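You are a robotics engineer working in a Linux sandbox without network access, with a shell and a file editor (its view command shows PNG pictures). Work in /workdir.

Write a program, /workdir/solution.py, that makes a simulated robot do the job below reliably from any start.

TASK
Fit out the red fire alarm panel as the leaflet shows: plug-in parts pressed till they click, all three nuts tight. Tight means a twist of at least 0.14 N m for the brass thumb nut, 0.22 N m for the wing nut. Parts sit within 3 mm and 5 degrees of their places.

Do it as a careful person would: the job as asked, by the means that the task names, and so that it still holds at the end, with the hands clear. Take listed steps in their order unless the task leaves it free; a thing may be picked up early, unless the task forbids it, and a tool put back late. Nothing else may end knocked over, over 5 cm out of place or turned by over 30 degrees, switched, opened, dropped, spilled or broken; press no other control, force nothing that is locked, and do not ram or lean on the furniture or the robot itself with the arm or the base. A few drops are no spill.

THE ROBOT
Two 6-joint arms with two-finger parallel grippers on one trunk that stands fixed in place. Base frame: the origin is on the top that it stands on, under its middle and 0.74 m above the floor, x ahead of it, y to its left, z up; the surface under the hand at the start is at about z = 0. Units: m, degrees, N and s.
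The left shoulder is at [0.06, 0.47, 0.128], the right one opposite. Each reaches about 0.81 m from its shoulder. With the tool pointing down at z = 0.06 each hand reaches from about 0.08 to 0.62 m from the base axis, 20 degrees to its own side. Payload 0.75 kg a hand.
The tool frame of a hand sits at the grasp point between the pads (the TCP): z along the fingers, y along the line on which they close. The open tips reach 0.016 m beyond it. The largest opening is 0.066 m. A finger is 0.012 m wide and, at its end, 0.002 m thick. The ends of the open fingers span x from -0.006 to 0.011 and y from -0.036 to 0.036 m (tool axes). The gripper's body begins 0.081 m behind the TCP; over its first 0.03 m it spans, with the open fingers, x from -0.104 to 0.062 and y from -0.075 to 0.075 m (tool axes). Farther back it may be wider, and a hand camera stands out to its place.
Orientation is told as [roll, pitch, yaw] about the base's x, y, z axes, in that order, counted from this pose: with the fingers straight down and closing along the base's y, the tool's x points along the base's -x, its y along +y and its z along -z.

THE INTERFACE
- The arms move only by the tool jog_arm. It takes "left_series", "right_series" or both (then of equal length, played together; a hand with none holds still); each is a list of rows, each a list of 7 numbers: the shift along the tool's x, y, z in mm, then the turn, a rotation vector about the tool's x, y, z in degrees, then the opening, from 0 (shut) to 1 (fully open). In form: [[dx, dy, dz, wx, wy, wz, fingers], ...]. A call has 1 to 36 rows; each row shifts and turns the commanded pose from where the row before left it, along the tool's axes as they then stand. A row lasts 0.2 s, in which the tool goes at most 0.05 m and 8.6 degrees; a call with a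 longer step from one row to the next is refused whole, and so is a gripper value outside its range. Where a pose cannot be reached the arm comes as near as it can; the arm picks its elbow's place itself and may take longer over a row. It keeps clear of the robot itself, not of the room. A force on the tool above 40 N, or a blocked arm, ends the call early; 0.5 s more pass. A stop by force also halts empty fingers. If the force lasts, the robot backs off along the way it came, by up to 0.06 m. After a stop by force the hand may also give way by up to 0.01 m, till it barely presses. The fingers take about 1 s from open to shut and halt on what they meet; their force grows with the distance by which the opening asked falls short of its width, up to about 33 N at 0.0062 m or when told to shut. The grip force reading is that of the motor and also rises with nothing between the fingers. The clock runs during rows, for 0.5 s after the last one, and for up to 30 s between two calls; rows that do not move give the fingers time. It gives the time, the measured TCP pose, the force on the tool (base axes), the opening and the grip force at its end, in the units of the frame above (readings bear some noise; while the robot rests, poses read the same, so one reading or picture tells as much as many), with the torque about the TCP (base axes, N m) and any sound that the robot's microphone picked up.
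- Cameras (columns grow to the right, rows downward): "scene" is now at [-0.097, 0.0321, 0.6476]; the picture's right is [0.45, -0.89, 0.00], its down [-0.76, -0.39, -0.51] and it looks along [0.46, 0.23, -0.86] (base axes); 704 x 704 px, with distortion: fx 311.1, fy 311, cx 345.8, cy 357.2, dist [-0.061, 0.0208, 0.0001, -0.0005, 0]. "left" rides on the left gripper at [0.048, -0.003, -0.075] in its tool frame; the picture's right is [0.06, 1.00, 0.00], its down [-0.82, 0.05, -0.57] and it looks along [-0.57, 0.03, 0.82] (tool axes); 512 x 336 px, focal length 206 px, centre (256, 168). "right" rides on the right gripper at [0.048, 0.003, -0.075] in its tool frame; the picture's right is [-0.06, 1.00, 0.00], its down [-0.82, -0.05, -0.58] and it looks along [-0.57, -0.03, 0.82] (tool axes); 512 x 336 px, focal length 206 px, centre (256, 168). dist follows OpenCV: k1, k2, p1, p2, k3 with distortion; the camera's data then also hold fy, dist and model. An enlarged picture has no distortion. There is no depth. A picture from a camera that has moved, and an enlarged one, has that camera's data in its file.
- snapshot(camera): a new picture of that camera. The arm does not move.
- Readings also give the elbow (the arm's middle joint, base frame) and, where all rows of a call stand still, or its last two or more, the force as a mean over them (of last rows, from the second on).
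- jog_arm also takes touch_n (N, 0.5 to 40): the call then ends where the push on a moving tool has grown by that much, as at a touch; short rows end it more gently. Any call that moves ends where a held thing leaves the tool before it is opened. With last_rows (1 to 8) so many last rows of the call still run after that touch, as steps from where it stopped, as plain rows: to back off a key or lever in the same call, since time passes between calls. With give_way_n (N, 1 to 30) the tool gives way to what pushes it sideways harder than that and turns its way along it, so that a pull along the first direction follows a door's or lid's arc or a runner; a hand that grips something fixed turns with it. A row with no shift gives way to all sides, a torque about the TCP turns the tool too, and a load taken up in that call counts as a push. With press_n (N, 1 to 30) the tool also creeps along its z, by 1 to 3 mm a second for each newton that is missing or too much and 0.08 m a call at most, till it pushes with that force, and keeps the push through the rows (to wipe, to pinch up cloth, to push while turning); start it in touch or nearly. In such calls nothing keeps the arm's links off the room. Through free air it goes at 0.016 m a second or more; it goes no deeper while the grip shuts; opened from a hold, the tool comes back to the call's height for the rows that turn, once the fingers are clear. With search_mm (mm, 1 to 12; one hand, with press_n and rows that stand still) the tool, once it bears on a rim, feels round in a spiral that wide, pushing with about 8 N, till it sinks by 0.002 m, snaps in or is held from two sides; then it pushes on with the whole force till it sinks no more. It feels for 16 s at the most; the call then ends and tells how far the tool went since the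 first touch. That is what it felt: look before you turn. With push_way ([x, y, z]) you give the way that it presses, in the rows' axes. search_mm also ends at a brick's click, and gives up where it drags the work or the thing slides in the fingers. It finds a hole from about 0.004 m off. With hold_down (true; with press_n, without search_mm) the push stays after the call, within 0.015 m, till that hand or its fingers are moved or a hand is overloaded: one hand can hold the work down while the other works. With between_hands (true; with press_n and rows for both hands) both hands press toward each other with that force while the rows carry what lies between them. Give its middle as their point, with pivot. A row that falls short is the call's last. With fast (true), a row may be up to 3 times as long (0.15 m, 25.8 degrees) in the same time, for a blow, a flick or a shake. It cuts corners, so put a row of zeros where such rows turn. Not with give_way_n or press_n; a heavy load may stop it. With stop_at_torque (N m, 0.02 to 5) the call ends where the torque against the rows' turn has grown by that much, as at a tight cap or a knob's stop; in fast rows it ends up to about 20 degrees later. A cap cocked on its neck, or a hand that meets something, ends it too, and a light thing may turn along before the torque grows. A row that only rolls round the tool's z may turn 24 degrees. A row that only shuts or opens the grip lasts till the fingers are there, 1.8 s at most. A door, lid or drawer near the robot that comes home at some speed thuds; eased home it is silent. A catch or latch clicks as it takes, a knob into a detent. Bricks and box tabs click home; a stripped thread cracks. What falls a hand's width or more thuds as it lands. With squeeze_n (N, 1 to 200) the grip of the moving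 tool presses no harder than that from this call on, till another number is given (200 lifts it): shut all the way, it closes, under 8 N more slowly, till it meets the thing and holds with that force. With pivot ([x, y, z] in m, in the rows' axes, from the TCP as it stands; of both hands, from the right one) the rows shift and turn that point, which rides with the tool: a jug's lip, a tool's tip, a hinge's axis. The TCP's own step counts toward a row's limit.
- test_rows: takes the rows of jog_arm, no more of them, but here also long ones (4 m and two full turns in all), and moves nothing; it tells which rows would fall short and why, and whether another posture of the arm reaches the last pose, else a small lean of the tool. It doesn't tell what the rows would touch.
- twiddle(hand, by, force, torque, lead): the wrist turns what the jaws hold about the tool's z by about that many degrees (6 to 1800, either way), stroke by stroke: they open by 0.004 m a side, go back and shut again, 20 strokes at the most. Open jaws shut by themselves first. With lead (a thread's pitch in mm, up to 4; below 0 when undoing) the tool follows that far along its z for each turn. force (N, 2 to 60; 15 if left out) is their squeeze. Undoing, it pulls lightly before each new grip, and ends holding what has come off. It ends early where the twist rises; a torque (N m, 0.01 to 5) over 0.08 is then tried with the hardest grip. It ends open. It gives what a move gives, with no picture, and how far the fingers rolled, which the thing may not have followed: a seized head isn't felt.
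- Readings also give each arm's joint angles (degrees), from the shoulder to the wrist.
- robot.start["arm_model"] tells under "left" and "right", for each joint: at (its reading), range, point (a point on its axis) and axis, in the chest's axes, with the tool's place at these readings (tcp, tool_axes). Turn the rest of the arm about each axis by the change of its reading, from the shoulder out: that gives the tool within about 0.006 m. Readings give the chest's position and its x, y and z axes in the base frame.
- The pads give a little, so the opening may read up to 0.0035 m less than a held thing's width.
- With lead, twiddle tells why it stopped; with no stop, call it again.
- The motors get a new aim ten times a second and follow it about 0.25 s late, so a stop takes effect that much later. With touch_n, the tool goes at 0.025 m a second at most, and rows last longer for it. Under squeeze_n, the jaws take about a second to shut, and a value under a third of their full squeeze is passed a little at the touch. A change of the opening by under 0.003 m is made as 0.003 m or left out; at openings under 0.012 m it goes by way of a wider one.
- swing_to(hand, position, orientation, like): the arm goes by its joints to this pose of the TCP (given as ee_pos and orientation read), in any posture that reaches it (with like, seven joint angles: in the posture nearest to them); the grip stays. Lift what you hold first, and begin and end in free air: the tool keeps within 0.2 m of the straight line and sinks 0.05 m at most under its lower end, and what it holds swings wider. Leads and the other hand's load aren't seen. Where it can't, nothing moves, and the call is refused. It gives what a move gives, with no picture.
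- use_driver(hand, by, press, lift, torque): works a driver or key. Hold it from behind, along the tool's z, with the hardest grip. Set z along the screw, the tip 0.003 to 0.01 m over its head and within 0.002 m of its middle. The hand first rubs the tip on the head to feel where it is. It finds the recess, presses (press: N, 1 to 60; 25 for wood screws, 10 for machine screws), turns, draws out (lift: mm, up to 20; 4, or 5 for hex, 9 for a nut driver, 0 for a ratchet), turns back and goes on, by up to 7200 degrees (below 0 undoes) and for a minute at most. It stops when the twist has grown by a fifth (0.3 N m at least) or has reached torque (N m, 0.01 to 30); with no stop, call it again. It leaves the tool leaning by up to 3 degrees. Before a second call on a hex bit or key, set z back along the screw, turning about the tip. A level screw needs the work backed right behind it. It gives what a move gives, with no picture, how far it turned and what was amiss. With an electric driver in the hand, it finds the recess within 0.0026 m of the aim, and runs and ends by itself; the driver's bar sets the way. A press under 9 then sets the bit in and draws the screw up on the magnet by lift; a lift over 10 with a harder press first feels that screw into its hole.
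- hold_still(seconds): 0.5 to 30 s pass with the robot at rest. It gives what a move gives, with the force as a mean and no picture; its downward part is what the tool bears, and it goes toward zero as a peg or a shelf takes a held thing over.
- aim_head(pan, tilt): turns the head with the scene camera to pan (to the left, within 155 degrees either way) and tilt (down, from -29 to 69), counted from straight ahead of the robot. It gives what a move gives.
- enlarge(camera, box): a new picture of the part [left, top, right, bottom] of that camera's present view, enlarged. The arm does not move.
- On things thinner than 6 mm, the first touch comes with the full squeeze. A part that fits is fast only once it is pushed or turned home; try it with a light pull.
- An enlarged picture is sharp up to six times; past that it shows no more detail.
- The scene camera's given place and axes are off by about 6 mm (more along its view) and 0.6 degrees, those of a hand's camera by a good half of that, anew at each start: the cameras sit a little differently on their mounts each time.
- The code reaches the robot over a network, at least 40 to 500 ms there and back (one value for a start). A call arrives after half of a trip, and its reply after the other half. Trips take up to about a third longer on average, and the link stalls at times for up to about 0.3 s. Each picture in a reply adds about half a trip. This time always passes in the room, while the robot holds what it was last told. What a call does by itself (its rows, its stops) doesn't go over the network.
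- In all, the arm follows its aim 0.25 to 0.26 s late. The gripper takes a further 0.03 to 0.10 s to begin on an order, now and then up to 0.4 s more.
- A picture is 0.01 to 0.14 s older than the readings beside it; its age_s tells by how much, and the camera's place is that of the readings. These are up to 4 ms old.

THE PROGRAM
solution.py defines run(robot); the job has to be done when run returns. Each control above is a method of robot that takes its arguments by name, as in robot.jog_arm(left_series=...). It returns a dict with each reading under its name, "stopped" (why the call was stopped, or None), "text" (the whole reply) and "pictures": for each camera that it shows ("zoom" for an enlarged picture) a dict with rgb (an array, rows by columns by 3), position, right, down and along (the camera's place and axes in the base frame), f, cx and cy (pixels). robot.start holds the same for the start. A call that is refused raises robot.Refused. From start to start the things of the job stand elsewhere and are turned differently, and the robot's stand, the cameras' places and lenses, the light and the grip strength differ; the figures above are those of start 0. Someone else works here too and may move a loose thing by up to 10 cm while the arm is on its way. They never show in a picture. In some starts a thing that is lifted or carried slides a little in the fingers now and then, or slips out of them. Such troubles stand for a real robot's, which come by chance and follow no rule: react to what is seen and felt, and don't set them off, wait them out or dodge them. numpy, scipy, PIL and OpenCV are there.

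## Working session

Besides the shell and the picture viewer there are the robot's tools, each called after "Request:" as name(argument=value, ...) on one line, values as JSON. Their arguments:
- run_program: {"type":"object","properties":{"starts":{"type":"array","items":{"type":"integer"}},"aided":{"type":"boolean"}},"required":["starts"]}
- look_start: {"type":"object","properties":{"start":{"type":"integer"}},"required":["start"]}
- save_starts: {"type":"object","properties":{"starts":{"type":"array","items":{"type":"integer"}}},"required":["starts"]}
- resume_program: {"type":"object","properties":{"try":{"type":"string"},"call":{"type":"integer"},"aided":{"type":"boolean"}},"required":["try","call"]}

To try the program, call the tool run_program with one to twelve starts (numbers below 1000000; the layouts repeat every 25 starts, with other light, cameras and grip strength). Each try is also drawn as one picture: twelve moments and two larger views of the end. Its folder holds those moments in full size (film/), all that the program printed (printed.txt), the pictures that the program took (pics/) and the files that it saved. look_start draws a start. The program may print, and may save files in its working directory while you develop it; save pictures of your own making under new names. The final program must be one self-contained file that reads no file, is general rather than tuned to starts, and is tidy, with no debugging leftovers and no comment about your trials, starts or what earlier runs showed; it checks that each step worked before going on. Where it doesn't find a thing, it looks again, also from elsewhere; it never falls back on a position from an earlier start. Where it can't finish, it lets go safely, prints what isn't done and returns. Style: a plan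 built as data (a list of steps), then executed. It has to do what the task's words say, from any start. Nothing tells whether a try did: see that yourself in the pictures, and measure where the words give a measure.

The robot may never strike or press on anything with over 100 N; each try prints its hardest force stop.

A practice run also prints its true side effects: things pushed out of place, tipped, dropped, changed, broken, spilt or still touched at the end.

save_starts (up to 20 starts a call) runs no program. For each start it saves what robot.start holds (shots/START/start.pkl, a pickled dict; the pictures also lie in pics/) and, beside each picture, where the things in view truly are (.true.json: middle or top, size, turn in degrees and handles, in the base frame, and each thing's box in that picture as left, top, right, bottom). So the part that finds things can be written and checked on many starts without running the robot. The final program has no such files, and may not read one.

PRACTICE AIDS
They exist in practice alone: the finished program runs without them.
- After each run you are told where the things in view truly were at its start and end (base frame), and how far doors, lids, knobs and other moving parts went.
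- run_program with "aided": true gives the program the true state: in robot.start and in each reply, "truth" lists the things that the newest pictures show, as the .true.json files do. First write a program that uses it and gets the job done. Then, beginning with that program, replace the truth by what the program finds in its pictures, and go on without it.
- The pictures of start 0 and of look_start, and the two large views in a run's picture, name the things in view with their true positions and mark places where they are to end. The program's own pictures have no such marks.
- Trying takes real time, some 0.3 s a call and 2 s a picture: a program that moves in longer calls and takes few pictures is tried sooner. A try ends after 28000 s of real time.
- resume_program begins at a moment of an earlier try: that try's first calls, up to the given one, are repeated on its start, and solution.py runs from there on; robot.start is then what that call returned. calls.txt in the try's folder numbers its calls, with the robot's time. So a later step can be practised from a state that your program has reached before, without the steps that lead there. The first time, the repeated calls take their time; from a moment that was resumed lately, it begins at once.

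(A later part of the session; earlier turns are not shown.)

```bash
cd /workdir && cat src/d_vision.py src/e_kinematics.py
```

```text
# ---------------------------------------------------------------------------
# Vision: shapes are matched to the edges of pictures.
# ---------------------------------------------------------------------------

def tone(rgb):
    """Colours on a scale where equal ratios look about equally far apart."""
    return np.log(np.asarray(rgb, np.float32) + np.float32(22))


def camera_pose(picture):
    axes = np.stack([picture["right"], picture["down"], picture["along"]], 1)
    return pose(picture["position"], Rotation.from_matrix(axes).as_matrix())


class View:
    """A picture without distortion, its camera's pose, and (shape, pose) pairs that may hide things in it."""

    def __init__(self, picture, T=None, screens=()):
        self.rgb = np.asarray(picture["rgb"])
        self.height, self.width = self.rgb.shape[:2]
        self.f = picture["f"]
        self.centre = np.array([picture["cx"], picture["cy"]]) - 0.5
        self.T = camera_pose(picture) if T is None else T
        self.screens = list(screens)
        self.reading = None
        self.slopes = {}

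    def tones(self):
        return cv2.GaussianBlur(tone(self.rgb), (0, 0), 0.8)

    def grain(self):
        steps = np.linalg.norm(self.tones[::4, 2::4] - self.tones[::4, :-2:4], axis=2) / 2
        return max(float(np.median(steps)), 0.003)

    def pixels(self, points):
        q = (np.asarray(points) - self.T[:3, 3]) @ self.T[:3, :3]
        return self.centre + self.f * q[..., :2] / np.maximum(q[..., 2:], 1e-3)

    def depth(self, points):
        return (np.asarray(points) - self.T[:3, 3]) @ self.T[:3, 2]

    def rays(self, pixels):
        flat = (np.asarray(pixels) - self.centre) / self.f
        return np.concatenate([flat, np.ones_like(flat[..., :1])], -1) @ self.T[:3, :3].T

    def on_level(self, pixels, z):
        rays = self.rays(pixels)
        return self.T[:3, 3] + rays * ((z - self.T[2, 3]) / rays[..., 2:])

    def inside(self, pixels, margin=3):
        return ((pixels > margin) & (pixels < np.array([self.width, self.height]) - 1 - margin)).all(-1)

    def sample(self, image, pixels):
        grid = np.asarray(pixels, np.float32)
        grid = grid if grid.ndim == 3 else grid[:, None]
        values = cv2.remap(image, grid[..., 0], grid[..., 1], cv2.INTER_LINEAR, borderMode=cv2.BORDER_REPLICATE)
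        return values if np.ndim(pixels) == 3 else values[:, 0]

    def cast(self, pixels, bodies):
        """What each pixel would show: depth, number of the body and of its solid, colour and face normal."""
        count = len(pixels)
        depth, which, part = np.full(count, 9.0), np.full(count, -1), np.full(count, -1)
        colour, normal = np.zeros((count, 3)), np.zeros((count, 3))
        rays = self.rays(pixels)
        for number, (shape, T) in enumerate(bodies):
            corners = apply(T, shape.boxes)
            spots = self.pixels(corners)
            low, high = spots.min(1), spots.max(1)
            ray, solid = np.nonzero((pixels[:, :1] > low[:, 0]) & (pixels[:, :1] < high[:, 0])
                                    & (pixels[:, 1:] > low[:, 1]) & (pixels[:, 1:] < high[:, 1]))
            if not len(ray):
                continue
            eye = apply(inverse(T), self.T[:3, 3])
            outside = (shape.planes[..., :3] @ eye + shape.planes[..., 3])[solid]
            rate = np.einsum("ijk,ik->ij", shape.planes[solid, :, :3], rays[ray] @ T[:3, :3])
            reach = -outside / np.where(np.abs(rate) < 1e-9, 1e-9, rate)
            entering = np.where(rate <= -1e-9, reach, -9.0)
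            face, near = entering.argmax(1), entering.max(1)
            hit = (near < np.where(rate > -1e-9, reach, 9.0).min(1)) & (near > 0) & (near < depth[ray])
            order = np.flatnonzero(hit)[np.argsort(-near[hit])]
            ray, solid = ray[order], solid[order]
            depth[ray], which[ray], part[ray] = near[order], number, solid
            colour[ray] = shape.colours[solid, face[order]]
            normal[ray] = shape.planes[solid, face[order], :3] @ T[:3, :3].T
        return depth, which, part, colour, normal

    def slope(self, scale):
        """How much edge there is in each of eight directions, at a reduced size."""
        if scale not in self.slopes:
            small = cv2.resize(self.tones, None, fx=1 / scale, fy=1 / scale, interpolation=cv2.INTER_AREA)
            gx, gy = cv2.Scharr(small, -1, 1, 0) / 32, cv2.Scharr(small, -1, 0, 1) / 32
            xx, xy, yy = (gx * gx).sum(2), (gx * gy).sum(2), (gy * gy).sum(2)
            strength = np.sqrt(np.hypot(xx - yy, 2 * xy))
            strength = strength ** 2 / (strength ** 2 + np.float32(0.012 + 2.5 * self.grain / scale) ** 2)
            angle = np.arctan2(2 * xy, xx - yy)
            maps = [strength * np.maximum(np.cos(angle - np.float32(k * math.pi / 4)), 0) ** 2 for k in range(8)]
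            self.slopes[scale] = [cv2.GaussianBlur(m, (0, 0), 0.7) for m in maps]
        return self.slopes[scale]


class Outline:
    """The edge points of a shape that a view should show, with the change of colour across each."""

    def __init__(self, view, shape, T, others=(), most=700):
        R = T[:3, :3]
        eye = apply(inverse(T), view.T[:3, 3])
        sight = unit(eye - shape.points)
        front_a, front_b = (sight * shape.face_a).sum(1) > 0, (sight * shape.face_b).sum(1) > 0
        bend = (shape.face_a * shape.face_b).sum(1)
        points = apply(T, shape.points)
        pixels = view.pixels(points)
        wanted = (front_a ^ front_b) | (front_a & front_b & (bend < 0.9))
        wanted &= view.inside(pixels) & (view.depth(points) > 0.02) & (np.abs((sight * shape.along).sum(1)) < 0.97)
        index = np.flatnonzero(wanted)
        if len(index) > 2 * most:
            index = index[np.linspace(0, len(index) - 1, 2 * most).astype(int)]
        points, pixels = points[index], pixels[index]
        along = unit(view.pixels(points + shape.along[index] @ R.T * 1e-4) - pixels)
        across = np.c_[-along[:, 1], along[:, 0]]
        bodies = [(shape, T), *others, *view.screens]
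        probes = np.vstack([pixels - 1.3 * across, pixels + 1.3 * across, pixels])
        depth, which, _, colour, normal = (a.reshape(3, len(index), *a.shape[1:]) for a in view.cast(probes, bodies))
        own = view.depth(points)
        shown = (depth[2] > own - 0.4 * MM) & (depth[:2] > own * (1 - 8 / view.f) - MM).all(0)
        shown &= (which <= len(others)).all(0)
        shades = tone(colour * (0.62 + 0.38 * np.clip(normal[..., 2:], -0.5, 1)))
        change = shades[1] - shades[0]
        bare = (which[:2] < 0).any(0)
        hue = shades - shades.mean(2, keepdims=True)
        change[bare] = (hue[1] - hue[0])[bare]
        shown &= bare | (np.abs(change).max(1) > 0.01) | ((normal[0] * normal[1]).sum(1) < 0.9)
        shown &= (which[:2] >= 0).any(0)
        index = index[shown]
        outward = unit(shape.face_a[index] + shape.face_b[index])
        limb = unit(np.cross(sight[index], shape.along[index]))
        limb *= np.sign((limb * outward).sum(1))[:, None]
        bulge = np.where((front_a ^ front_b)[index, None], limb, outward)
        inward = (shape.face_a[index] + shape.face_b[index]) / np.maximum(1 + bend[index, None], 0.5)
        self.index = index
        self.points = apply(T, shape.points[index] + shape.bevel[index, None] * (bulge - inward))
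        self.pixels, self.across, self.change = view.pixels(self.points), across[shown], change[shown]
        self.weight = np.where(bare | (np.abs(change).max(1) > 0.2), 1.0, 0.6)[shown]
        self.view = view

    def measure(self, reach):
        """Finds the picture's edges across each point, up to so many pixels away."""
        view = self.view
        steps = np.arange(-reach - 2, reach + 3.0)
        line = self.pixels[:, None] + steps[:, None] * self.across[:, None]
        side = 1.5 * self.across[:, None, ::-1] * (1, -1)
        profile = sum(view.sample(view.tones, line + k * side) for k in (-1, 0, 1)) / 3
        slope = (profile[:, 2:] - profile[:, :-2]) / 2
        size = np.linalg.norm(slope, axis=2)
        before, here, after = size[:, :-2], size[:, 1:-1], size[:, 2:]
        peak = (here > before) & (here >= after)
        self.offsets = steps[2:-2] + np.clip(0.5 * (after - before) / np.maximum(2 * here - before - after, 1e-6), -1, 1)
        agree = (slope[:, 1:-1] * unit(self.change)[:, None]).sum(2) / (here + 1e-6)
        trust = 0.95 * np.minimum(np.linalg.norm(self.change, axis=1) / 0.7, 1)[:, None]
        clear = here ** 2 / (here ** 2 + (0.006 + 2 * view.grain) ** 2) * (0.6 + 0.4 * here / (here + 0.1))
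        self.votes = peak * clear * (1 - trust * np.clip(0.6 - agree, 0, 1))

    def rates(self, about):
        """Pixels across the edge for each of the six parts of a step of the shape."""
        view = self.view
        flat = (self.pixels - view.centre) / view.f
        push = np.c_[self.across, -(flat * self.across).sum(1)] @ view.T[:3, :3].T
        push *= (view.f / view.depth(self.points))[:, None]
        return np.c_[push, np.cross(self.points - about, push)]

    def match(self, moved, spread):
        """The likeliest edge offset for each point, and the faith in it."""
        odds = self.votes * np.exp(-0.5 * ((self.offsets - moved[:, None]) / spread) ** 2)
        total = odds.sum(1)
        return (odds * self.offsets).sum(1) / (total + 1e-9), self.weight * total / (total + 0.25)

    def agreement(self, moved, spread=1.0):
        return (self.votes * np.exp(-0.5 * ((self.offsets - moved[:, None]) / spread) ** 2)).max(1)


def doubt(position, angle, axes=None):
    """The stiffness that holds a fit to its guess, from the likely errors along and about each axis."""
    stiffness = np.diag(1 / np.r_[np.broadcast_to(position, 3), np.broadcast_to(angle, 3)] ** 2)
    frame = np.kron(np.eye(2), np.eye(3) if axes is None else axes[:3, :3])
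    return frame @ stiffness @ frame.T


class Fit:
    """A pose found in pictures: score is the share of the expected edges that are there."""

    def __init__(self, T, score=0.0, count=0, stiffness=None):
        self.T, self.score, self.count, self.stiffness = T, score, count, stiffness


def refine(views, shape, T, stiffness, others=(), spreads=(3.0, 1.5, 0.9), guess=None):
    """Moves a shape (or one shape for each view) till its edges lie on those of the views."""
    guess = T if guess is None else guess
    shapes = shape if isinstance(shape, list) else [shape] * len(views)
    fit = Fit(T)
    for spread in spreads:
        outlines = [o for o in (Outline(v, s, T, others) for v, s in zip(views, shapes)) if len(o.points)]
        if sum(len(o.points) for o in outlines) < 8:
            return Fit(T)
        for outline in outlines:
            outline.measure(int(2.5 * spread + 2))
        rates = [o.rates(T[:3, 3]) for o in outlines]
        step, away = np.zeros(6), difference(T, guess)
        for _ in range(5):
            seen, pull = np.zeros((6, 6)), -stiffness @ away
            for outline, J in zip(outlines, rates):
                offset, faith = outline.match(J @ step, spread)
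                faith = faith / (0.5 + spread) ** 2
                seen, pull = seen + (J.T * faith) @ J, pull + J.T @ (faith * offset)
            step = np.linalg.solve(seen + stiffness, pull)
        T = nudged(T, step)
        weights = np.concatenate([o.weight for o in outlines])
        agree = np.concatenate([o.agreement(J @ step) for o, J in zip(outlines, rates)])
        fit = Fit(T, float(agree @ weights / weights.sum()), len(weights), seen)
    return fit


def search(view, shape, poses, reach, others=(), grain=0.7 * MM, keep=3, level=True):
    """Slides each pose over the view by up to reach; gives the best few as (score, pose)."""
    found = []
    for T in poses:
        middle = apply(T, shape.middle)
        size = view.f / max(float(view.depth(middle)), 0.02)
        scale = int(np.clip(round(grain * size), 1, 6))
        outline = Outline(view, shape, T, others, most=160)
        if len(outline.points) < 8:
            continue
        maps = view.slope(scale)
        span = max(1, int(reach * size / scale))
        spots = np.rint((outline.pixels + 0.5) / scale - 0.5).astype(int)
        ways = np.rint(np.arctan2(outline.across[:, 1], outline.across[:, 0]) * 8 / math.pi).astype(int) % 8
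        total = np.zeros((2 * span + 1, 2 * span + 1), np.float32)
        height, width = maps[0].shape
        for (u, v), way, weight in zip(spots, ways, outline.weight):
            left, top = max(u - span, 0), max(v - span, 0)
            patch = maps[way][top:min(v + span + 1, height), left:min(u + span + 1, width)]
            top, left = top - v + span, left - u + span
            total[top:top + patch.shape[0], left:left + patch.shape[1]] += np.float32(weight) * patch
        total /= outline.weight.sum()
        for _ in range(min(keep, 2)):
            v, u = np.unravel_index(total.argmax(), total.shape)
            pixel = view.pixels(middle) + scale * np.array([u - span, v - span])
            there = view.on_level(pixel, middle[2]) if level else view.T[:3, 3] + view.rays(pixel) * view.depth(middle)
            found.append((float(total[v, u]), pose(there - middle) @ T))
            total[max(v - 3, 0):v + 4, max(u - 3, 0):u + 4] = 0
    return sorted(found, key=lambda f: -f[0])[:keep]


# ---------------------------------------------------------------------------
# Kinematics. A chain is the shoulder's pose and six joints, all counted as on the right arm.
# ---------------------------------------------------------------------------

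ELBOW = np.array([0.0598, 0.0, 0.3])
FOREARM = 0.2999
WRIST_TO_TOOL = 0.1997
JOINT_LOW = np.array([-175, -104, 2, -175, -105, -175]) * DEG
JOINT_HIGH = np.array([175, 70, 178, 175, 126, 175]) * DEG


def joint_frames(shoulder, q):
    """The frame after each joint, and last the tool's."""
    steps = (turn(z=q[0]), turn(y=q[1]), shift(*ELBOW) @ turn(y=q[2]), shift(z=FOREARM) @ turn(z=q[3]),
             turn(y=q[4]), turn(z=q[5]), shift(z=WRIST_TO_TOOL))
    return list(itertools.accumulate(steps, np.matmul, initial=shoulder))[1:]


def tool_pose(shoulder, q):
    return joint_frames(shoulder, q)[-1]


def joint_rates(shoulder, q):
    """The tool's step for a turn of each joint."""
    *frames, tool = joint_frames(shoulder, q)
    axes = np.array([T[:3, k] for T, k in zip(frames, (2, 1, 1, 2, 1, 2))])
    return np.c_[np.cross(axes, [tool[:3, 3] - T[:3, 3] for T in frames]), axes].T


def joint_angles(shoulder, T):
    """The joints for one or many tool poses, elbow up and wrist bent down; not numbers where out of reach."""
    T = inverse(shoulder) @ T
    x, y, z = np.moveaxis(T[..., :3, 3] - WRIST_TO_TOOL * T[..., :3, 2], -1, 0)
    upper, lead = norm(ELBOW), math.atan2(ELBOW[0], ELBOW[2])
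    out = np.hypot(x, y)
    cosine = (out ** 2 + z ** 2 - upper ** 2 - FOREARM ** 2) / (2 * upper * FOREARM)
    bend = np.arccos(np.where(np.abs(cosine) <= 1, cosine, np.nan))
    waist = np.arctan2(y, x)
    rise = np.arctan2(out, z) - np.arctan2(FOREARM * np.sin(bend), upper + FOREARM * np.cos(bend))
    c, s, cp, sp = np.cos(waist), np.sin(waist), np.cos(rise + bend), np.sin(rise + bend)
    forearm = np.stack([c * cp, s * cp, -sp, -s, c, 0 * c, c * sp, s * sp, cp], -1).reshape(*waist.shape, 3, 3)
    W = forearm @ T[..., :3, :3]
    return np.stack([waist, rise - lead, bend + lead, np.arctan2(W[..., 1, 2], W[..., 0, 2]),
                     np.arccos(np.clip(W[..., 2, 2], -1, 1)), np.arctan2(W[..., 2, 1], -W[..., 2, 0])], -1)
```

```bash
cd /workdir && cat src/f_arm.py src/g_calibration.py src/h_clearance.py
```

```text
# ---------------------------------------------------------------------------
# The arms: soft joints with friction, whose readings are corrected by a calibration.
# ---------------------------------------------------------------------------

FULL_OPENING = 0.066
FRICTION = np.array([0.12, 0.88, 0.35, 0.12, 0.2, 0.13]) * DEG    # a moving joint trails its aim by this
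GIVE = np.array([0.4, 0.42, 0.27, 0.7, 0.8, 3.5]) * DEG           # and by this for each N m of load
LEAST_TURN = np.array([0.02, 0.04, 0.03, 0.05, 0.05, 0.12]) * DEG
COST_OF_TURNING_BACK = np.array([0.3, 8, 1.5, 0.5, 0.5, 0.1])
ROW_LIMITS = np.array([0.0495, 8.5 * DEG])
MOST_ROWS = 36


class Trouble(Exception):
    """A step that did not work out."""


def zoom_box(pixel, half_height, width, height):
    """The part of a picture round a pixel, of the picture's own shape."""
    half = np.array([width / height, 1]) * np.clip(half_height, height / 12, height / 2)
    middle = np.clip(pixel, half, np.array([width, height]) - half)
    return [float(v) for v in (*(middle - half), *(middle + half))]


class Arm:
    ERRORS = np.r_[[5 * MM] * 3, [0.4 * DEG] * 2, [1 * DEG] * 3, [3 * DEG] * 3, [3.5 * MM] * 3, [0.35 * DEG] * 3]

    def __init__(self, robot, side):
        start = robot.start
        self.robot, self.side = robot, side
        self.given_shoulder = pose(np.add(start["chest position"], start["arm_model"][side]["point"][1]))
        self.lens = start["pictures"][side]
        self.bias, self.burden, self.sounds = np.zeros(6), 0.0, []
        self.take(start)
        self.given_mount = inverse(self.read) @ camera_pose(self.lens)
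        self.set_errors(np.zeros(len(self.ERRORS)))
        self.aim, self.aim_known, self.jaws = self.read, False, self.opening

    def set_errors(self, errors):
        """Shift and lean of the shoulder, zeros of the joints, shift and turn of the camera's mount."""
        self.errors = errors
        self.shoulder = nudged(self.given_shoulder, np.r_[errors[:5], 0])
        self.zeros = errors[5:11]
        self.mount = nudged(self.given_mount, errors[11:])

    def camera(self, reading):
        return tool_pose(self.shoulder, reading + self.zeros) @ self.mount

    def error_rates(self, reading, point):
        """The step that each error gives to a thing at this point which is fixed to the camera."""
        q = reading + self.zeros
        tool = tool_pose(self.shoulder, q)
        joints = joint_rates(self.shoulder, q)
        joints[:3] += np.cross(joints[3:].T, point - tool[:3, 3]).T
        mount = lever(point - (tool @ self.mount)[:3, 3]) @ np.kron(np.eye(2), tool[:3, :3])
        return np.c_[lever(point - self.shoulder[:3, 3])[:, :5], joints, mount]

    @property
    def joints(self):
        return self.reading + self.zeros

    @property
    def tool(self):
        return tool_pose(self.shoulder, self.joints)

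    def take(self, reply):
        axes = Rotation.from_euler("xyz", reply[self.side + "_orientation"], degrees=True).as_matrix() @ TOOL_DOWN
        self.set_read(pose(reply[self.side + "_ee_pos"], axes))
        self.opening = reply[self.side + "_opening"]
        self.force = np.array(reply.get(self.side + "_mean force", reply[self.side + "_force"]))
        self.torque = np.array(reply[self.side + "_ft_torque"])
        self.sounds += [str(value) for key, value in reply.items() if "sound" in key]
        self.reply, self.lens_to_read = reply, None

    def set_read(self, T):
        self.read, self.reading = T, joint_angles(self.given_shoulder, T)

    def sag(self, q):
        """How far above a joint its aim lies when friction plays no part."""
        forearm = math.sin(q[1] + q[2])
        own = np.array([0, -0.75 * forearm - 1.2 * math.sin(q[1] + 0.2), -0.36 * forearm, 0, 0, 0]) * DEG
        return own + self.bias + (GIVE * joint_rates(self.shoulder, q)[2] * self.burden if self.burden else 0)

    def slack(self):
        return joint_angles(self.given_shoulder, self.aim) - self.reading - self.sag(self.reading)

    def guess_aim(self):
        """After a call that moved the commanded pose by itself, works that pose out from the force."""
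        rates = joint_rates(self.given_shoulder, self.reading)
        at_wrist = rates[:3] + np.cross(rates[3:].T, -WRIST_TO_TOOL * self.read[:3, 2]).T
        loads = np.r_[(at_wrist.T @ (self.force + self.burden * UP))[:3], (rates[3:].T @ self.torque)[3:]]
        self.aim = tool_pose(self.given_shoulder, self.reading + self.sag(self.reading) - GIVE * loads)
        self.aim_known = False

    def swing(self, q):
        """Goes to these joints through free air, after which the commanded pose is known exactly."""
        aim = tool_pose(self.given_shoulder, q - self.zeros + self.sag(q))
        angles = Rotation.from_matrix(aim[:3, :3] @ TOOL_DOWN).as_euler("xyz", degrees=True)
        like = np.insert(q * ((-1, 1, 1, -1, 1, -1) if self.side == "left" else 1) / DEG, 2, 0)
        try:
            self.take(self.robot.swing_to(hand=self.side, position=aim[:3, 3].tolist(), orientation=angles.tolist(),
                                          like=like.tolist()))
        except self.robot.Refused as refusal:
            raise Trouble(f"the {self.side} arm cannot swing: {refusal}") from None
        self.aim, self.aim_known = aim, True
        if self.reply["stopped"]:
            self.guess_aim()

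    def send(self, rows, **options):
        self.take(self.robot.jog_arm(**{self.side + "_series": rows}, **options))
        if self.reply["stopped"] or any("out of reach" in key for key in self.reply):
            self.guess_aim()
            return False
        return True

    def row(self, step=(0,) * 6):
        return [*map(float, step), float(np.clip(self.jaws / FULL_OPENING, 0, 1))]

    def grip(self, jaws, **options):
        self.jaws = jaws
        self.send([self.row()] * 2, **options)

    def follow(self, path, push=None, learn=True, rest=1):
        """Takes the joints through a list of angles, one to a row, making up for friction and sag.

        push lists a force for each row which the tool is to exert there. Tells whether all rows ran."""
        start, slack = self.reading, self.slack()
        here, aim, rows, travel = start, self.aim, [], np.zeros(6)
        for i, q in enumerate(path):
            step = q - self.zeros - here
            step = step * (np.abs(step) > LEAST_TURN)
            here, travel = here + step, np.where(step * travel < 0, 0, travel) + step
            slack = np.where(step != 0, np.sign(step) * FRICTION, slack)
            load = 0 if push is None else GIVE * (joint_rates(self.shoulder, q)[:3].T @ push[i])
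            change = difference(tool_pose(self.given_shoulder, here + self.sag(here) + slack + load), aim)
            count = max(1, math.ceil(max(np.linalg.norm(change.reshape(2, 3), axis=1) / ROW_LIMITS)))
            for _ in range(count):
                local = (change.reshape(2, 3) @ aim[:3, :3]) / count
                rows.append(self.row([*local[0] / MM, *local[1] / DEG]))
                aim = aim @ pose(local[0], rotation(local[1]))
        rows += [self.row()] * rest
        if not all(self.send(rows[i:i + MOST_ROWS]) for i in range(0, len(rows), MOST_ROWS)):
            return False
        self.aim = aim
        if learn and push is None:
            slid = (np.abs(travel) > 0.7 * DEG) | ((self.reading - start) * np.sign(travel) > 0.1 * DEG)
            found = self.slack()
            excess = np.where(slid, found - slack, found - np.clip(found, -FRICTION, FRICTION))
            self.bias = np.clip(self.bias + (0.6 if norm(change[:3]) < 6 * MM else 0.3) * excess, -DEG, DEG)
        return True

    def steer(self, goal, point=None):
        """The joints for a small move; those with much friction turn back only where the others can't do it."""
        tool, slack = self.tool, self.slack()
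        frame = lever(np.zeros(3) if point is None else point - tool[:3, 3])
        frame = frame / np.array([0.2 * MM, 0.2 * MM, 0.7 * MM, 0.35 * DEG, 0.35 * DEG, 0.25 * DEG])[:, None]
        rates, miss = frame @ joint_rates(self.shoulder, self.joints), frame @ difference(goal, tool)
        choices = []
        for free in itertools.product((1,), (0, 1), (0, 1), (0, 1), (0, 1), (1,)):
            step = np.linalg.lstsq(rates * free, miss, rcond=1e-6)[0] * free
            choices.append((norm(rates @ step - miss) ** 2 + COST_OF_TURNING_BACK @ (step * slack < 0), step))
        return self.joints + min(choices, key=lambda c: c[0])[1]

    def is_at(self, goal, within, point=None):
        """Whether the tool, or a point that rides with it, is so near sideways; in height and turn it may be farther."""
        miss = lever(np.zeros(3) if point is None else point - self.tool[:3, 3]) @ difference(goal, self.tool)
        return norm(miss[:2]) < within and abs(miss[2]) < 2 * within and norm(miss[3:]) < within * 1.6 * DEG / MM

    def settle(self, goal, within, point=None, tries=5):
        for _ in range(tries):
            if self.is_at(goal, within, point):
                return True
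            if not self.follow([self.steer(goal, point)], rest=0):
                raise Trouble(f"the {self.side} arm was stopped")
        return self.is_at(goal, within, point)

    def line(self, goal, start=None, stride=0.025):
        """The joints along a straight move of the tool that slows at its end."""
        start = self.tool if start is None else start
        step = difference(goal, start)
        length, left = max(norm(step[:3]), norm(step[3:]) * 0.2, 1e-6), [0.0]
        while left[-1] + min(stride, 2.5 * MM + 1.5 * left[-1]) < length:
            left.append(left[-1] + min(stride, 2.5 * MM + 1.5 * left[-1]))
        path = joint_angles(self.shoulder, np.array([nudged(start, step * (1 - d / length)) for d in left[::-1]]))
        if np.isnan(path).any():
            raise Trouble(f"out of the {self.side} arm's reach")
        return list(path)

    def slide(self, goal, stride=0.025, learn=True):
        if not self.follow(self.line(goal, stride=stride), learn=learn):
            raise Trouble(f"the {self.side} arm was stopped")

    def sweep(self, goal, start=None):
        """The joints along a move in which they all turn evenly."""
        start = self.joints if start is None else start
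        probes = [tool_pose(self.shoulder, start + t * (goal - start)) for t in np.linspace(0, 1, 7)]
        steps = np.array([difference(a, b) for a, b in zip(probes[1:], probes)]).reshape(-1, 2, 3)
        count = max(1, math.ceil(6 * (np.linalg.norm(steps, axis=2) / ROW_LIMITS).max() / 0.93))
        return [start + (goal - start) * (i + 1) / count for i in range(count)]

    def look(self, point=None, radius=None, screens=()):
        """A picture from the hand's camera: the whole view, or so far round a point."""
        if point is None:
            picture = self.robot.snapshot(camera=self.side)["pictures"][self.side]
        else:
            wide = View(self.lens, self.camera(self.reading))
            box = zoom_box(wide.pixels(point), wide.f * radius / wide.depth(point), wide.width, wide.height)
            picture = self.robot.enlarge(camera=self.side, box=box)["pictures"]["zoom"]
        lens = camera_pose(picture)
        if self.lens_to_read is None:
            self.lens_to_read = inverse(lens) @ self.read
        self.set_read(lens @ self.lens_to_read)
        fingers = finger_screen(round(self.opening / MM))
        view = View(picture, self.camera(self.reading), [(fingers, self.tool), *screens])
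        view.reading = self.reading
        return view


# ---------------------------------------------------------------------------
# The head's camera, and the calibration of all three cameras on the case.
# ---------------------------------------------------------------------------

class Head:
    ERRORS = np.r_[[5 * MM, 5 * MM, 8 * MM], [0.6 * DEG] * 3]

    def __init__(self, robot):
        self.robot = robot
        self.errors = np.zeros(6)
        self.lens, self.facing = robot.start["pictures"]["scene"], None

    def set_errors(self, errors):
        self.errors = errors

    def camera(self, reading):
        return reading @ nudged(np.eye(4), self.errors)

    def error_rates(self, reading, point):
        return lever(point - self.camera(reading)[:3, 3]) @ np.kron(np.eye(2), reading[:3, :3])

    def face(self, pan, tilt=52):
        if self.facing != (pan, tilt):
            self.robot.aim_head(pan=pan, tilt=tilt)
            self.lens, self.facing = self.robot.snapshot(camera="scene")["pictures"]["scene"], (pan, tilt)

    def look(self, point, radius):
        """An enlarged picture of what lies so far round a point."""
        wide = View(self.lens, self.camera(camera_pose(self.lens)))
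        flat = (wide.pixels(point) - wide.centre) / wide.f
        k1, k2 = (*self.lens.get("dist", ()), 0, 0)[:2]
        pixel = wide.centre + wide.f * flat * (1 + k1 * (flat @ flat) + k2 * (flat @ flat) ** 2)
        box = zoom_box(pixel, wide.f * radius / wide.depth(point), wide.width, wide.height)
        picture = self.robot.enlarge(camera="scene", box=box)["pictures"]["zoom"]
        view = View(picture, self.camera(camera_pose(picture)))
        view.reading = camera_pose(picture)
        return view

    def survey(self):
        """Pictures that cover the bench."""
        views = []
        for pan, columns in ((45, (0.66, 0.38)), (5, (0.12, -0.12)), (-30, (-0.38,))):
            self.face(pan)
            views += [self.look(np.array([x, y, 0]), 0.22) for y in columns for x in (0.16, 0.48)]
        return views


class Calibration:
    """Finds the errors of the cameras' given poses, and the place of the case, from fits of case and fingers."""

    SLOP = np.r_[[0.15 * MM] * 3, [0.04 * DEG] * 3]

    def __init__(self, eyes, case):
        self.eyes, self.case, self.sightings = eyes, case, []
        ends = np.cumsum([3] + [len(eye.ERRORS) for eye in eyes])
        self.columns = {eye: slice(a, b) for eye, a, b in zip(eyes, ends, ends[1:])}
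        self.prior = 1 / np.concatenate([[0.05, 0.05, 0.1]] + [eye.ERRORS for eye in eyes]) ** 2
        self.covariance = np.diag(1 / self.prior)

    def rates(self, eye, reading, point, of_fingers=False):
        J = np.zeros((6, len(self.prior)))
        J[:, self.columns[eye]] = eye.error_rates(reading, point)
        if of_fingers:
            J[:, :self.columns[eye].stop - 6] = 0
        else:
            J[(0, 1, 5), (0, 1, 2)] = -1
        return J

    def spread(self, eye, reading, point):
        """How far off the case may seem to be from a posture, as a covariance."""
        J = self.rates(eye, reading, point)
        return J @ self.covariance @ J.T

    def add(self, eye, view, fit, of_fingers=False):
        axes = np.kron(np.eye(2), view.T[:3, :3])
        noise = 9 * np.linalg.inv(fit.stiffness + doubt(0.1, 1.0)) + np.diag(self.SLOP ** 2)
        self.sightings.append((eye, view.reading, inverse(view.T) @ fit.T, axes.T @ np.linalg.inv(noise) @ axes, of_fingers))

    def solve(self):
        for _ in range(4):
            errors = np.concatenate([np.zeros(3)] + [eye.errors for eye in self.eyes])
            normal, pull = np.diag(self.prior), -self.prior * errors
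            for eye, reading, seen, weight, of_fingers in self.sightings:
                camera = eye.camera(reading)
                axes = np.kron(np.eye(2), camera[:3, :3])
                miss = difference(camera @ seen, camera @ inverse(eye.mount) if of_fingers else self.case)
                weight = axes @ weight @ axes.T
                weight = weight / math.sqrt(1 + miss @ weight @ miss / 20)
                J = self.rates(eye, reading, (camera @ seen)[:3, 3], of_fingers)
                normal, pull = normal + J.T @ weight @ J, pull - J.T @ weight @ miss
            self.covariance = np.linalg.inv(normal)
            step = self.covariance @ pull
            self.case = nudged(self.case, np.r_[step[:2], 0, 0, 0, step[2]])
            for eye in self.eyes:
                eye.set_errors(eye.errors + step[self.columns[eye]])

    def sight_case(self, eye, view, shape):
        """Fits the case in a view, looking as widely as the errors still allow, and learns from it."""
        view.T = eye.camera(view.reading)
        spread = self.spread(eye, view.reading, self.case[:3, 3]) + np.diag(np.r_[[MM] * 3, [0.3 * DEG] * 3] ** 2)
        sizes = 3 * np.sqrt(np.diag(spread))
        turns = np.linspace(-sizes[5], sizes[5], 1 + 2 * min(6, int(sizes[5] / (1.5 * DEG))))
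        starts = search(view, shape, [self.case @ turn(z=a) for a in turns], min(max(sizes[:2]), 0.06), grain=2 * MM)
        fits = [refine([view], shape, T, np.linalg.inv(9 * spread), spreads=(4, 2.5, 1.5, 0.9), guess=self.case)
                for _, T in starts[:2 if sizes[0] > 8 * MM else 1]]
        fit = max(fits, key=lambda f: f.score, default=Fit(self.case))
        if fit.score > 0.42 and fit.count > 120:
            self.add(eye, view, fit)
            self.solve()
        return fit

    def sight_fingers(self, arm, views, openings):
        """Fits the fingers in views at several openings, which gives the camera's place on the hand."""
        shapes = [Shape(finger_solids(opening / MM), 1.0) for opening in openings]
        for view in views:
            view.T, view.reading, view.screens = arm.camera(arm.reading), arm.reading, []
        stiffness = doubt(4 * MM, 0.3 * DEG, arm.tool)
        starts = [arm.tool @ shift(*d) for d in itertools.product((-4 * MM, 0, 4 * MM), repeat=3) if sum(map(bool, d)) < 2]
        fit = max((refine(views, shapes, T, stiffness, spreads=(9, 5, 2.5, 1.2), guess=arm.tool) for T in starts),
                  key=lambda f: f.score)
        if fit.score > 0.4:
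            self.add(arm, views[0], fit, of_fingers=True)
            self.solve()
        return fit

    def best_postures(self, arm, postures, count):
        """Picks those that tell most about the arm's errors."""
        covariance, chosen, here = self.covariance.copy(), [], arm.joints
        noise = np.r_[[0.3 * MM] * 3, [0.15 * DEG] * 3]
        rates = [self.rates(arm, q - arm.zeros, self.case[:3, 3]) / noise[:, None]
                 * (0.25 / norm(arm.camera(q - arm.zeros)[:3, 3] - self.case[:3, 3])) ** 1.5 for q in postures]
        for _ in range(count):
            gains = [np.linalg.slogdet(np.eye(6) + J @ covariance @ J.T)[1] - 0.3 * np.abs(q - here).max()
                     for q, J in zip(postures, rates)]
            best = int(np.argmax(gains))
            J, here = rates.pop(best), postures.pop(best)
            covariance -= covariance @ J.T @ np.linalg.solve(np.eye(6) + J @ covariance @ J.T, J @ covariance)
            chosen.append(here)
        return chosen


# ---------------------------------------------------------------------------
# Clearance. A block is a row of numbers: middle, half size, and a 3 x 3 matrix of axes.
# ---------------------------------------------------------------------------

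FAR_ENOUGH = 12 * MM
PAD_MIDDLE, PAD_HALF, TIP = 2.5 * MM, 8.5 * MM, 16 * MM


def spans(rows):
    """Middles and half sizes of boxes given as (x from, x to, y from, y to, z from, z to) in millimetres."""
    ends = np.array(rows, float).reshape(-1, 3, 2) * MM
    return np.c_[ends.mean(2), np.abs(ends[..., 1] - ends[..., 0]) / 2]


def blocks(T, boxes):
    """Boxes carried by one or many poses."""
    T = T[..., None, :, :]
    middles = (T[..., :3, :3] @ boxes[..., :3, None])[..., 0] + T[..., :3, 3]
    return np.concatenate([middles, np.broadcast_to(boxes[..., 3:], middles.shape),
                           np.broadcast_to(T[..., :3, :3].reshape(*T.shape[:-2], 9), (*middles.shape[:-1], 9))], -1)


@functools.lru_cache(maxsize=None)
def hand_boxes(narrow, wide):
    """The room that the hand needs while its fingers move between two openings, given in millimetres."""
    rows = [(-40, 40, -80, 80, -78, -115), (28, 70, -18, 18, -64, -104), (-120, -36, -28, 28, -100, -169),
            (-45, 45, -50, 50, -112, -245)]
    for side in (-1, 1):
        for near, far in itertools.pairwise((0, 4, 9, 16, 26, 38, 50)):
            rows.append((min(-1 - 0.346 * far, -6), max(9.1 + 0.198 * far, 11), side * (narrow / 2 + 0.095 * near),
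                         side * (wide / 2 + 1.9 + 0.44 * far), 16 - near, 16 - far))
        rows.append((-26, 33, side * (narrow / 2 + 4), side * (wide / 2 + 32), -34, -81))
    return spans(rows)


def extents(group):
    return (np.abs(group[..., 6:].reshape(*group.shape[:-1], 3, 3)) @ group[..., 3:6, None])[..., 0]


def gaps(a, b):
    """The distance between the blocks of each pair, or somewhat less; below nothing where they overlap."""
    axes = a[:, 6:].reshape(-1, 3, 3).transpose(0, 2, 1)
    R, t = axes @ b[:, 6:].reshape(-1, 3, 3), axes @ (b[:, :3] - a[:, :3])[..., None]
    size, ha, hb = np.abs(R), a[:, 3:6, None], b[:, None, 3:6]
    i, j = [1, 2, 0], [2, 0, 1]
    of_a = np.abs(t) - ha - (size * hb).sum(2, keepdims=True)
    of_b = np.abs((t * R).sum(1, keepdims=True)) - hb - (size * ha).sum(1, keepdims=True)
    of_both = (np.abs(t[:, j] * R[:, i] - t[:, i] * R[:, j]) - ha[:, i] * size[:, j] - ha[:, j] * size[:, i]
               - hb[..., i] * size[..., j] - hb[..., j] * size[..., i])
    of_both = np.where(size < 0.999, of_both / np.sqrt(np.maximum(1 - R ** 2, 1e-3)), -1.0)
    return np.maximum.reduce([g.max((1, 2)) for g in (of_a, of_b, of_both)])


def clearance(moving, fixed):
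    """For each set of moving blocks, the least distance from the fixed ones, counted up to FAR_ENOUGH."""
    least = np.full(len(moving), FAR_ENOUGH)
    reach, size = extents(moving) + FAR_ENOUGH, extents(fixed)
    low, high = moving[..., :3] - reach, moving[..., :3] + reach
    for block, below, above in zip(fixed, fixed[:, :3] - size, fixed[:, :3] + size):
        if len(moving) and (low.min((0, 1)) < above).all() and (high.max((0, 1)) > below).all():
            which, piece = np.nonzero(((low < above) & (high > below)).all(2))
            np.minimum.at(least, which, gaps(moving[which, piece], np.broadcast_to(block, (len(which), len(block)))))
    return least
```

```bash
cd /workdir && cat dev/lib.py dev/helpers.py dev/models1.py dev/e9.py
```

```text
import sys,glob,pickle,time,os
os.environ.setdefault('OMP_NUM_THREADS','1')
for _f in sorted(glob.glob('/workdir/src/*.py')): exec(compile(open(_f).read(),_f,'exec'))
sys.path.insert(0,'/workdir/dev')
from mont import mont
np.set_printoptions(precision=3,suppress=True,linewidth=200)
def load(run):
    L=pickle.load(open((glob.glob(f'/workdir/runs/{run}/log.pkl')+glob.glob(f'/workdir/runs/{run}*/log.pkl'))[0],'rb'))
    for p in L:
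        if 'rgb' in p and np.ndim(p['rgb'])<3: p['rgb']=cv2.imdecode(p['rgb'],1)
    return L
def draw(view,bodies,s=1,g=.7,crop=None):
    im=(255*(view.rgb/255.)**g).astype('u1');im=cv2.resize(im,None,fx=s,fy=s,interpolation=cv2.INTER_CUBIC);allp=[]
    for i,(shape,T) in enumerate(bodies):
        o=Outline(view,shape,T,[b for j,b in enumerate(bodies) if j!=i],most=3000)
        if not len(o.points): continue
        o.measure(3);a=o.agreement(np.zeros(len(o.points)));allp.append(o.pixels)
        for p,k in zip((o.pixels+.5)*s-.5,a): cv2.circle(im,(int(round(p[0]*16)),int(round(p[1]*16))),12,(0,255,0) if k>.35 else (255,0,255),-1,cv2.LINE_AA,4)
    if crop and allp:
        c=(allp[0].min(0)+allp[0].max(0))/2*s;im=cv2.getRectSubPix(im,(crop,crop) if np.isscalar(crop) else crop,(float(round(c[0]))+.5,float(round(c[1]))+.5))
    return im
def bundle(build,params,groups,free=None,spreads=(3,2,1.5,1,1,.8),spacing=2.,hold=2.,stiff=None):
    """groups: list of [views,T]; refines params (mm) and each T."""
    free=list(free or params);p0=dict(params)
    for spread in spreads:
        cache={}
        def get(key):
            if key not in cache:
                bd=(lambda p:build(p,key)) if key is not None else build
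                shape=Shape(bd(params),spacing);D=[]
                for k in free:
                    for e in (1e-4,-1e-4):
                        s2=Shape(bd({**params,k:params[k]+e}),spacing)
                        if len(s2.points)==len(shape.points): D.append((s2.points-shape.points)/e);break
                    else: D.append(0*shape.points)
                cache[key]=shape,np.stack(D,-1)
            return cache[key]
        data=[]
        for g in groups:
            d=[]
            for v in g[0]:
                shape,D=get(getattr(v,'key',None));o=Outline(v,shape,g[1],getattr(v,'others',()),most=1500)
                if len(o.points)<6: continue
                o.measure(int(2.5*spread+2));J=o.rates(g[1][:3,3])
                d.append((o,np.c_[J,np.einsum('ni,nik->nk',J[:,:3]@g[1][:3,:3],D[o.index])]))
            data.append(d)
        n=len(free);dp=np.zeros(n);steps=np.zeros((len(groups),6));K=doubt(.02,.1) if stiff is None else stiff
        for it in range(5):
            H=np.eye(n)/hold**2;b=-np.array([params[k]-p0[k] for k in free])/hold**2;keep=[]
            for d,st in zip(data,steps):
                A=np.zeros((6+n,6+n));c=np.zeros(6+n);A[:6,:6]=K
                for o,J in d:
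                    off,w=o.match(J@np.r_[st,dp],spread);w=w/(.5+spread)**2;A+=(J.T*w)@J;c+=J.T@(w*off)
                Ai=np.linalg.inv(A[:6,:6]);H+=A[6:,6:]-A[6:,:6]@Ai@A[:6,6:];b+=c[6:]-A[6:,:6]@Ai@c[:6];keep.append((Ai,A[:6,6:],c[:6]))
            dp=np.linalg.solve(H,b);steps=np.array([Ai@(c-B@dp) for Ai,B,c in keep])
        for k,d in zip(free,dp): params[k]+=d
        for g,st in zip(groups,steps): g[1]=nudged(g[1],st)
    sd=np.sqrt(np.diag(np.linalg.inv(H)))
    print(' '.join(f'{k}={params[k]:.2f}'+(f'({s:.2f})' if s>.08 else '') for k,s in zip(free,sd)))
    return params
def plot(series,title='',size=(300,220),lines=False):
    """series: list of (x,y); returns an RGB picture."""
    w,h=size;im=np.full((h,w,3),255,'u1');X=np.concatenate([s[0] for s in series]);Y=np.concatenate([s[1] for s in series])
    x0,x1,y0,y1=X.min(),X.max()+1e-9,Y.min(),Y.max()+1e-9
    f=lambda x,y:(int(40+(x-x0)/(x1-x0)*(w-48)),int(h-18-(y-y0)/(y1-y0)*(h-36)))
    if x0<0<x1: cv2.line(im,f(0,y0),f(0,y1),(200,200,200))
    if y0<0<y1: cv2.line(im,f(x0,0),f(x1,0),(200,200,200))
    for s,c in zip(series,[(200,0,0),(0,140,0),(0,0,220),(200,120,0),(150,0,150),(0,150,150)]*9):
        pts=[f(x,y) for x,y in zip(*s)]
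        for p in pts: cv2.circle(im,p,2,c,-1)
        if lines: cv2.polylines(im,[np.array(pts)],False,c)
    for t,p in((f'{y1:.2f}',(0,22)),(f'{y0:.2f}',(0,h-18)),(f'{x0:.2f}',(36,h-3)),(f'{x1:.2f}',(w-45,h-3)),(title,(70,11))): cv2.putText(im,t,p,0,.38,(0,0,0))
    return im
def view_of(p):
    v=View(dict(rgb=p['rgb'],f=p['f'],cx=p['cx'],cy=p['cy']),p['T']);v.reading=p['reading']
    if p.get('tool') is not None: v.screens=[(finger_screen(round(p['opening']/MM)),p['tool'])]
    return v
def gam(im,g=.7): return (255*(im/255.)**g).astype('u1')
def ortho(views,z=0.,res=.001,x=(-.1,.75),y=(-.8,.9)):
    X,Y=np.meshgrid(np.arange(x[1],x[0],-res),np.arange(y[1],y[0],-res),indexing='ij');P=np.stack([X,Y,0*X+z],-1)
    out=np.zeros((*X.shape,3),'u1');best=np.full(X.shape,-1.)
    for v in views:
        px=v.pixels(P);w=np.minimum(px,np.array([v.width,v.height])-1-px).min(-1);m=(w>best)&(w>0)&(v.depth(P)>.05)
        out[m]=v.sample(v.rgb,px)[m];best[m]=w[m]
    return out
import pickle,time
np.set_printoptions(precision=2,suppress=True,linewidth=200)
U=np.r_[[1000]*3,[1/DEG]*3]
LOG=[]
def keep(tag,view,arm=None,**k):
    LOG.append(dict(tag=tag,rgb=cv2.imencode('.jpg',view.rgb,[1,98])[1],f=view.f,cx=view.centre[0]+.5,cy=view.centre[1]+.5,T=view.T,reading=view.reading,side=arm.side if arm else 'scene',
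        tool=arm.tool if arm else None,opening=arm.opening if arm else None,**k));return view
def tool(p,yaw=0,tilt=0,roll=0): return pose(p)@turn(z=yaw*DEG)@turn(y=tilt*DEG)@turn(x=roll*DEG)@pose(axes=TOOL_DOWN)
HULL=np.array([(x,y,z) for b in((-36,36,-76,76,-81,-112),(30,66,-14,14,-68,-100),(-116,-40,-24,24,-104,-165),(-1,9,-35,35,16,0)) for x in b[:2] for y in b[2:4] for z in b[4:]])*MM
def ok(q): return not np.isnan(q).any() and (q>JOINT_LOW+.1).all() and (q<JOINT_HIGH-.1).all() and q[2]>30*DEG and q[4]>20*DEG and abs(q[3])<80*DEG
def park(A):
    T=A.tool;T[2,3]=max(T[2,3],.2)
    q=joint_angles(A.shoulder,T)
    if not ok(q): q=A.joints+np.array([0,-12,0,0,12,0])*DEG
    g=joint_angles(A.shoulder,tool([.24,.5*np.sign(A.shoulder[1,3]),.3]))
    A.follow(A.sweep(q)+A.sweep(g,q))
def hop(A,q):
    up=lambda q:q+np.array([0,-1,0,0,1,0])*max(0,.15-apply(tool_pose(A.shoulder,q),HULL)[:,2].min())/.45
    a,b=up(A.joints),up(q)
    A.follow(A.sweep(a)+A.sweep(b,a)+A.sweep(q,b))
def setup(robot,case):
    arms=[Arm(robot,'left'),Arm(robot,'right')];H=Head(robot)
    for A in arms: A.swing(A.joints);park(A)
    CASE=Shape(case_solids(),2.5);C=Calibration([*arms,H],case);rng=np.random.default_rng(0)
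    H.face(round(math.degrees(math.atan2(case[1,3],case[0,3]+.1))))
    v=keep('case',H.look(case[:3,3],.19));f=C.sight_case(H,v,CASE);print('head',f.score,f.count)
    for A in arms:
        P=[]
        for i in range(4000):
            T=tool([0,0,0],rng.uniform(-180,180),rng.uniform(-35,45),rng.uniform(-40,40))
            T[:3,3]=apply(C.case,[rng.uniform(-.05,.05),rng.uniform(-.03,.03),.02])-T[:3,:3]@(np.array([.048,0,-.075])+np.array([-.28,0,.96])*rng.uniform(.22,.4))
            q=joint_angles(A.shoulder,T);h=apply(T,HULL)
            if ok(q) and h[:,2].min()>.125 and h[:,0].max()<.5 and h[:,0].min()>.08: P.append(q)
            if len(P)>150: break
        print(A.side,len(P),i)
        for k,q in enumerate(C.best_postures(A,P,7)):
            hop(A,q);t=time.time();v=keep('case',A.look(),A);f=C.sight_case(A,v,CASE)
            pass
        vs=[];os_=[]
        for w in(.05,.03,.012):
            A.grip(w);vs.append(keep('fingers',A.look(apply(A.tool,[0,0,.005]),.026),A));os_.append(A.opening)
        t=time.time();f=C.sight_fingers(A,vs,os_);print('fingers',f.score,f.count,difference(f.T,A.tool)*U,time.time()-t);A.jaws=.066
        print(A.side,A.errors/np.r_[[MM]*3,[DEG]*8,[MM]*3,[DEG]*3]);park(A)
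    print('head',H.errors*U,'case',C.case[:3,3]*1000,heading(C.case)/DEG)
    M=np.array([difference(eye.camera(reading)@seen,C.case) for eye,reading,seen,w,fg in C.sightings if not fg]);print('rms',np.sqrt((M**2).mean(0))*U,len(M))
    return arms,H,C
exec(open('/workdir/dev/models0.py').read().split("CP=dict")[0].replace('RED=','_R=').replace('BLACK=','_B=').replace('WHITE=','_W=').replace('STEEL=','_S='))
exec("def handview"+open('/workdir/dev/models0.py').read().split("def handview")[1])
ORANGE,BLUE,YELLOW=(205,100,30),(50,100,190),(200,160,30)
BP=dict(L=210,W=100,t=2,hd=6.5,px=38,py=37,pl=29.5,pw=17.5,ph=9,pwall=2.2,plead=1,c1=-76,c2=-42,cy=-6,cl=10.5,cw=50,ch=12,cwall=3.4,clead=1.5,
 sx=0,sy=2,sl=30,sw=20,sh=28,fin=2,r1=42,r2=74,ry=3,rl=20.5,rw=25.5,rh=8,rwall=2.2,rlead=1,f1=-12,f2=24,fy=-35,fl=29,fw=15,fh=9,fwall=2.2,flead=1,bx=60,by=-31,bd=27.5,bh=7,bwall=2.2,blead=1)
def board(p):
    g=type('o',(),p);t=g.t
    S=box(0,0,g.L,g.W,0,t,((40,100,55),(70,125,85)),sides=False)
    for x,y in((-94,36),(94,28),(-94,-40),(94,-36)): S+=rod(x,y,g.hd,t-.05,t+.02,(50,50,50),corners=12,rims=(False,True),sides=False)
    for k,c in enumerate((ORANGE,BLUE,YELLOW,WHITE)): S+=collar((k-1.5)*g.px,g.py,g.pl,g.pw,t,g.ph,g.pwall,c,g.plead)
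    for x in(g.c1,g.c2): S+=collar(x,g.cy,g.cl,g.cw,t,g.ch,g.cwall,WHITE,g.clead)
    for x in(g.r1,g.r2): S+=collar(x,g.ry,g.rl,g.rw,t,g.rh,g.rwall,((45,45,47),(95,95,98)),g.rlead)
    for x in(g.f1,g.f2): S+=collar(x,g.fy,g.fl,g.fw,t,g.fh,g.fwall,(BLACK,SLATE),g.flead)
    S+=ring(g.bx,g.by,g.bd,t,g.bh,g.bwall,WHITE,g.blead)
    for k in range(7): S+=box(g.sx+(k-3)*(g.sl-g.fin)/6,g.sy,g.fin,g.sw,t,g.sh,((15,15,15),(50,50,52)))
    S+=box(g.sx,g.sy,g.sl-.2,g.sw-.2,t,t+3,(15,15,15),**UNLINED)
    return S
def note(A,tag):
    r={k:v for k,v in A.reply.items() if k not in('text','pictures') and (k.startswith(A.side) or not k.startswith(('left_','right_','chest','head'))) and 'joint' not in k and 'elbow' not in k and 'truth' not in k};print(tag,r)
def run(robot):
    tr={t['name']:t for t in robot.start['truth']};c=tr['red panel case']
    (L,R),H,C=setup(robot,pose((c['centre'][0]+.006,c['centre'][1]-.005,0))@turn(z=(c['yaw']+1)*DEG))
    # hand-over rehearsal
    for A in(L,R): A.jaws=.03
    O=shift(.2,0,.16)
    TL=O@turn(x=-45*DEG)@pose(axes=TOOL_DOWN)@turn(z=90*DEG)@shift(-.0025,0,-.014)
    TR=O@turn(x=45*DEG)@pose(axes=TOOL_DOWN)@shift(-.0025,0,-.014)
    hop(L,joint_angles(L.shoulder,TL@shift(z=-.03)));L.slide(TL);L.grip(.024);print('L',L.settle(TL,.0005),difference(L.tool,TL)*U)
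    hop(R,joint_angles(R.shoulder,TR@shift(z=-.06)));R.jaws=.023
    for d in(.04,.03,.02,.012,.006,0):
        T=TR@shift(z=-d);okk=R.follow(R.line(T));R.take(R.reply);L.take(R.reply)
        print('back',d,okk,difference(R.tool,T)*U,difference(L.tool,TL)*U,R.force,'gap',clearance(blocks(R.tool[None],hand_boxes(23,23)),blocks(L.tool,hand_boxes(24,24)))*1000)
        if not okk: note(R,'stop');break
    keep('hand',R.look(),R);keep('hand',L.look(),L);keep('hand',H.look(O[:3,3],.1))
    R.grip(.013);keep('hand',R.look(O[:3,3],.03),R);note(R,'shut')
    R.follow(R.line(TR@shift(z=-.06)));R.swing(R.joints);L.follow(L.line(TL@shift(z=-.05)))
    for A in(L,R): park(A)
    # touch the table with tilted fingers
    A=L;P=np.array([.16,.13,0]) if abs(c['centre'][1]+.02)<.002 else np.array([.13,.2,0])
    for tilt in(0,40,-35):
        A.jaws=.02;T=tool([0,0,0],-60,tilt);T[:3,3]=P+[0,0,.01]-T[:3,:3]@[.004,0,.016]
        hop(A,joint_angles(A.shoulder,shift(z=.03)@T));A.slide(T);print('settle',A.settle(T,.0005),difference(A.tool,T)*U,A.bias/DEG)
        out=[]
        for k in range(1,12):
            G=shift(z=-.0015*k)@T;A.follow([A.steer(G)],learn=False);out.append((apply(G,[.004,0,.016])[2]*1000,apply(A.tool,[.004,0,.016])[2]*1000,A.force[2]))
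            if out[-1][1]-out[-1][0]>4: break
        print('tilt',tilt,np.array(out).T);A.slide(shift(z=.05)@T)
    park(A)
    def close(A,tag,P,r,views,d=.15):
        A.jaws=.066
        for yaw,tilt in views:
            T=tool([0,0,0],yaw,tilt);ray=unit([-.048,0,.11])
            for dd in np.arange(d,.24,.01):
                T[:3,3]=np.array(P)-T[:3,:3]@(np.array([.048,0,-.075])+ray*dd);h=apply(T,HULL);q=joint_angles(A.shoulder,T)
                if h[:,2].min()>(.058 if tag!='tower' else .09): break
            if not ok(q) or q[2]>145*DEG or ((h[:,0]>.52+.3*h[:,2])&(h[:,1]>-.26)).any() or (np.hypot(h[:,0]-.02,h[:,1])<.07).any(): continue
            hop(A,q);keep(tag,A.look(np.array(P),r),A)
    V=((20,0),(110,10),(-70,10),(150,35),(60,35),(-30,35),(-110,35),(70,-20),(-160,35))
    T=[t for t in robot.start['truth']]
    if abs(c['centre'][1]+.02)<.002 and abs(c['centre'][0]-.35)<.002:
        for n,P,r in(('fuse',[.175,-.098,.005],.022),('relay',[.467,-.473,.008],.025),('card',[.42,-.263,.025],.055),('display',[.612,-.29,.015],.045)):
            close(R,n,P,r,V if n!='display' else((20,-10),(60,-10),(20,20),(70,25),(-10,10),(120,10),(150,-20),(10,45),(50,45),(-30,40)))
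    else:
        for n,P,r in(('white',[.465,-.267,.013],.025),('yellow',[.13,-.12,.007],.025),('fuse',[.467,-.214,.011],.022),('card',[.42,-.213,.025],.055)): close(R,n,P,r,V)
    park(R)
    pickle.dump(LOG+[dict(tag='errors',f=0,left=L.errors,right=R.errors,head=H.errors,case=C.case)],open('log.pkl','wb'))
```

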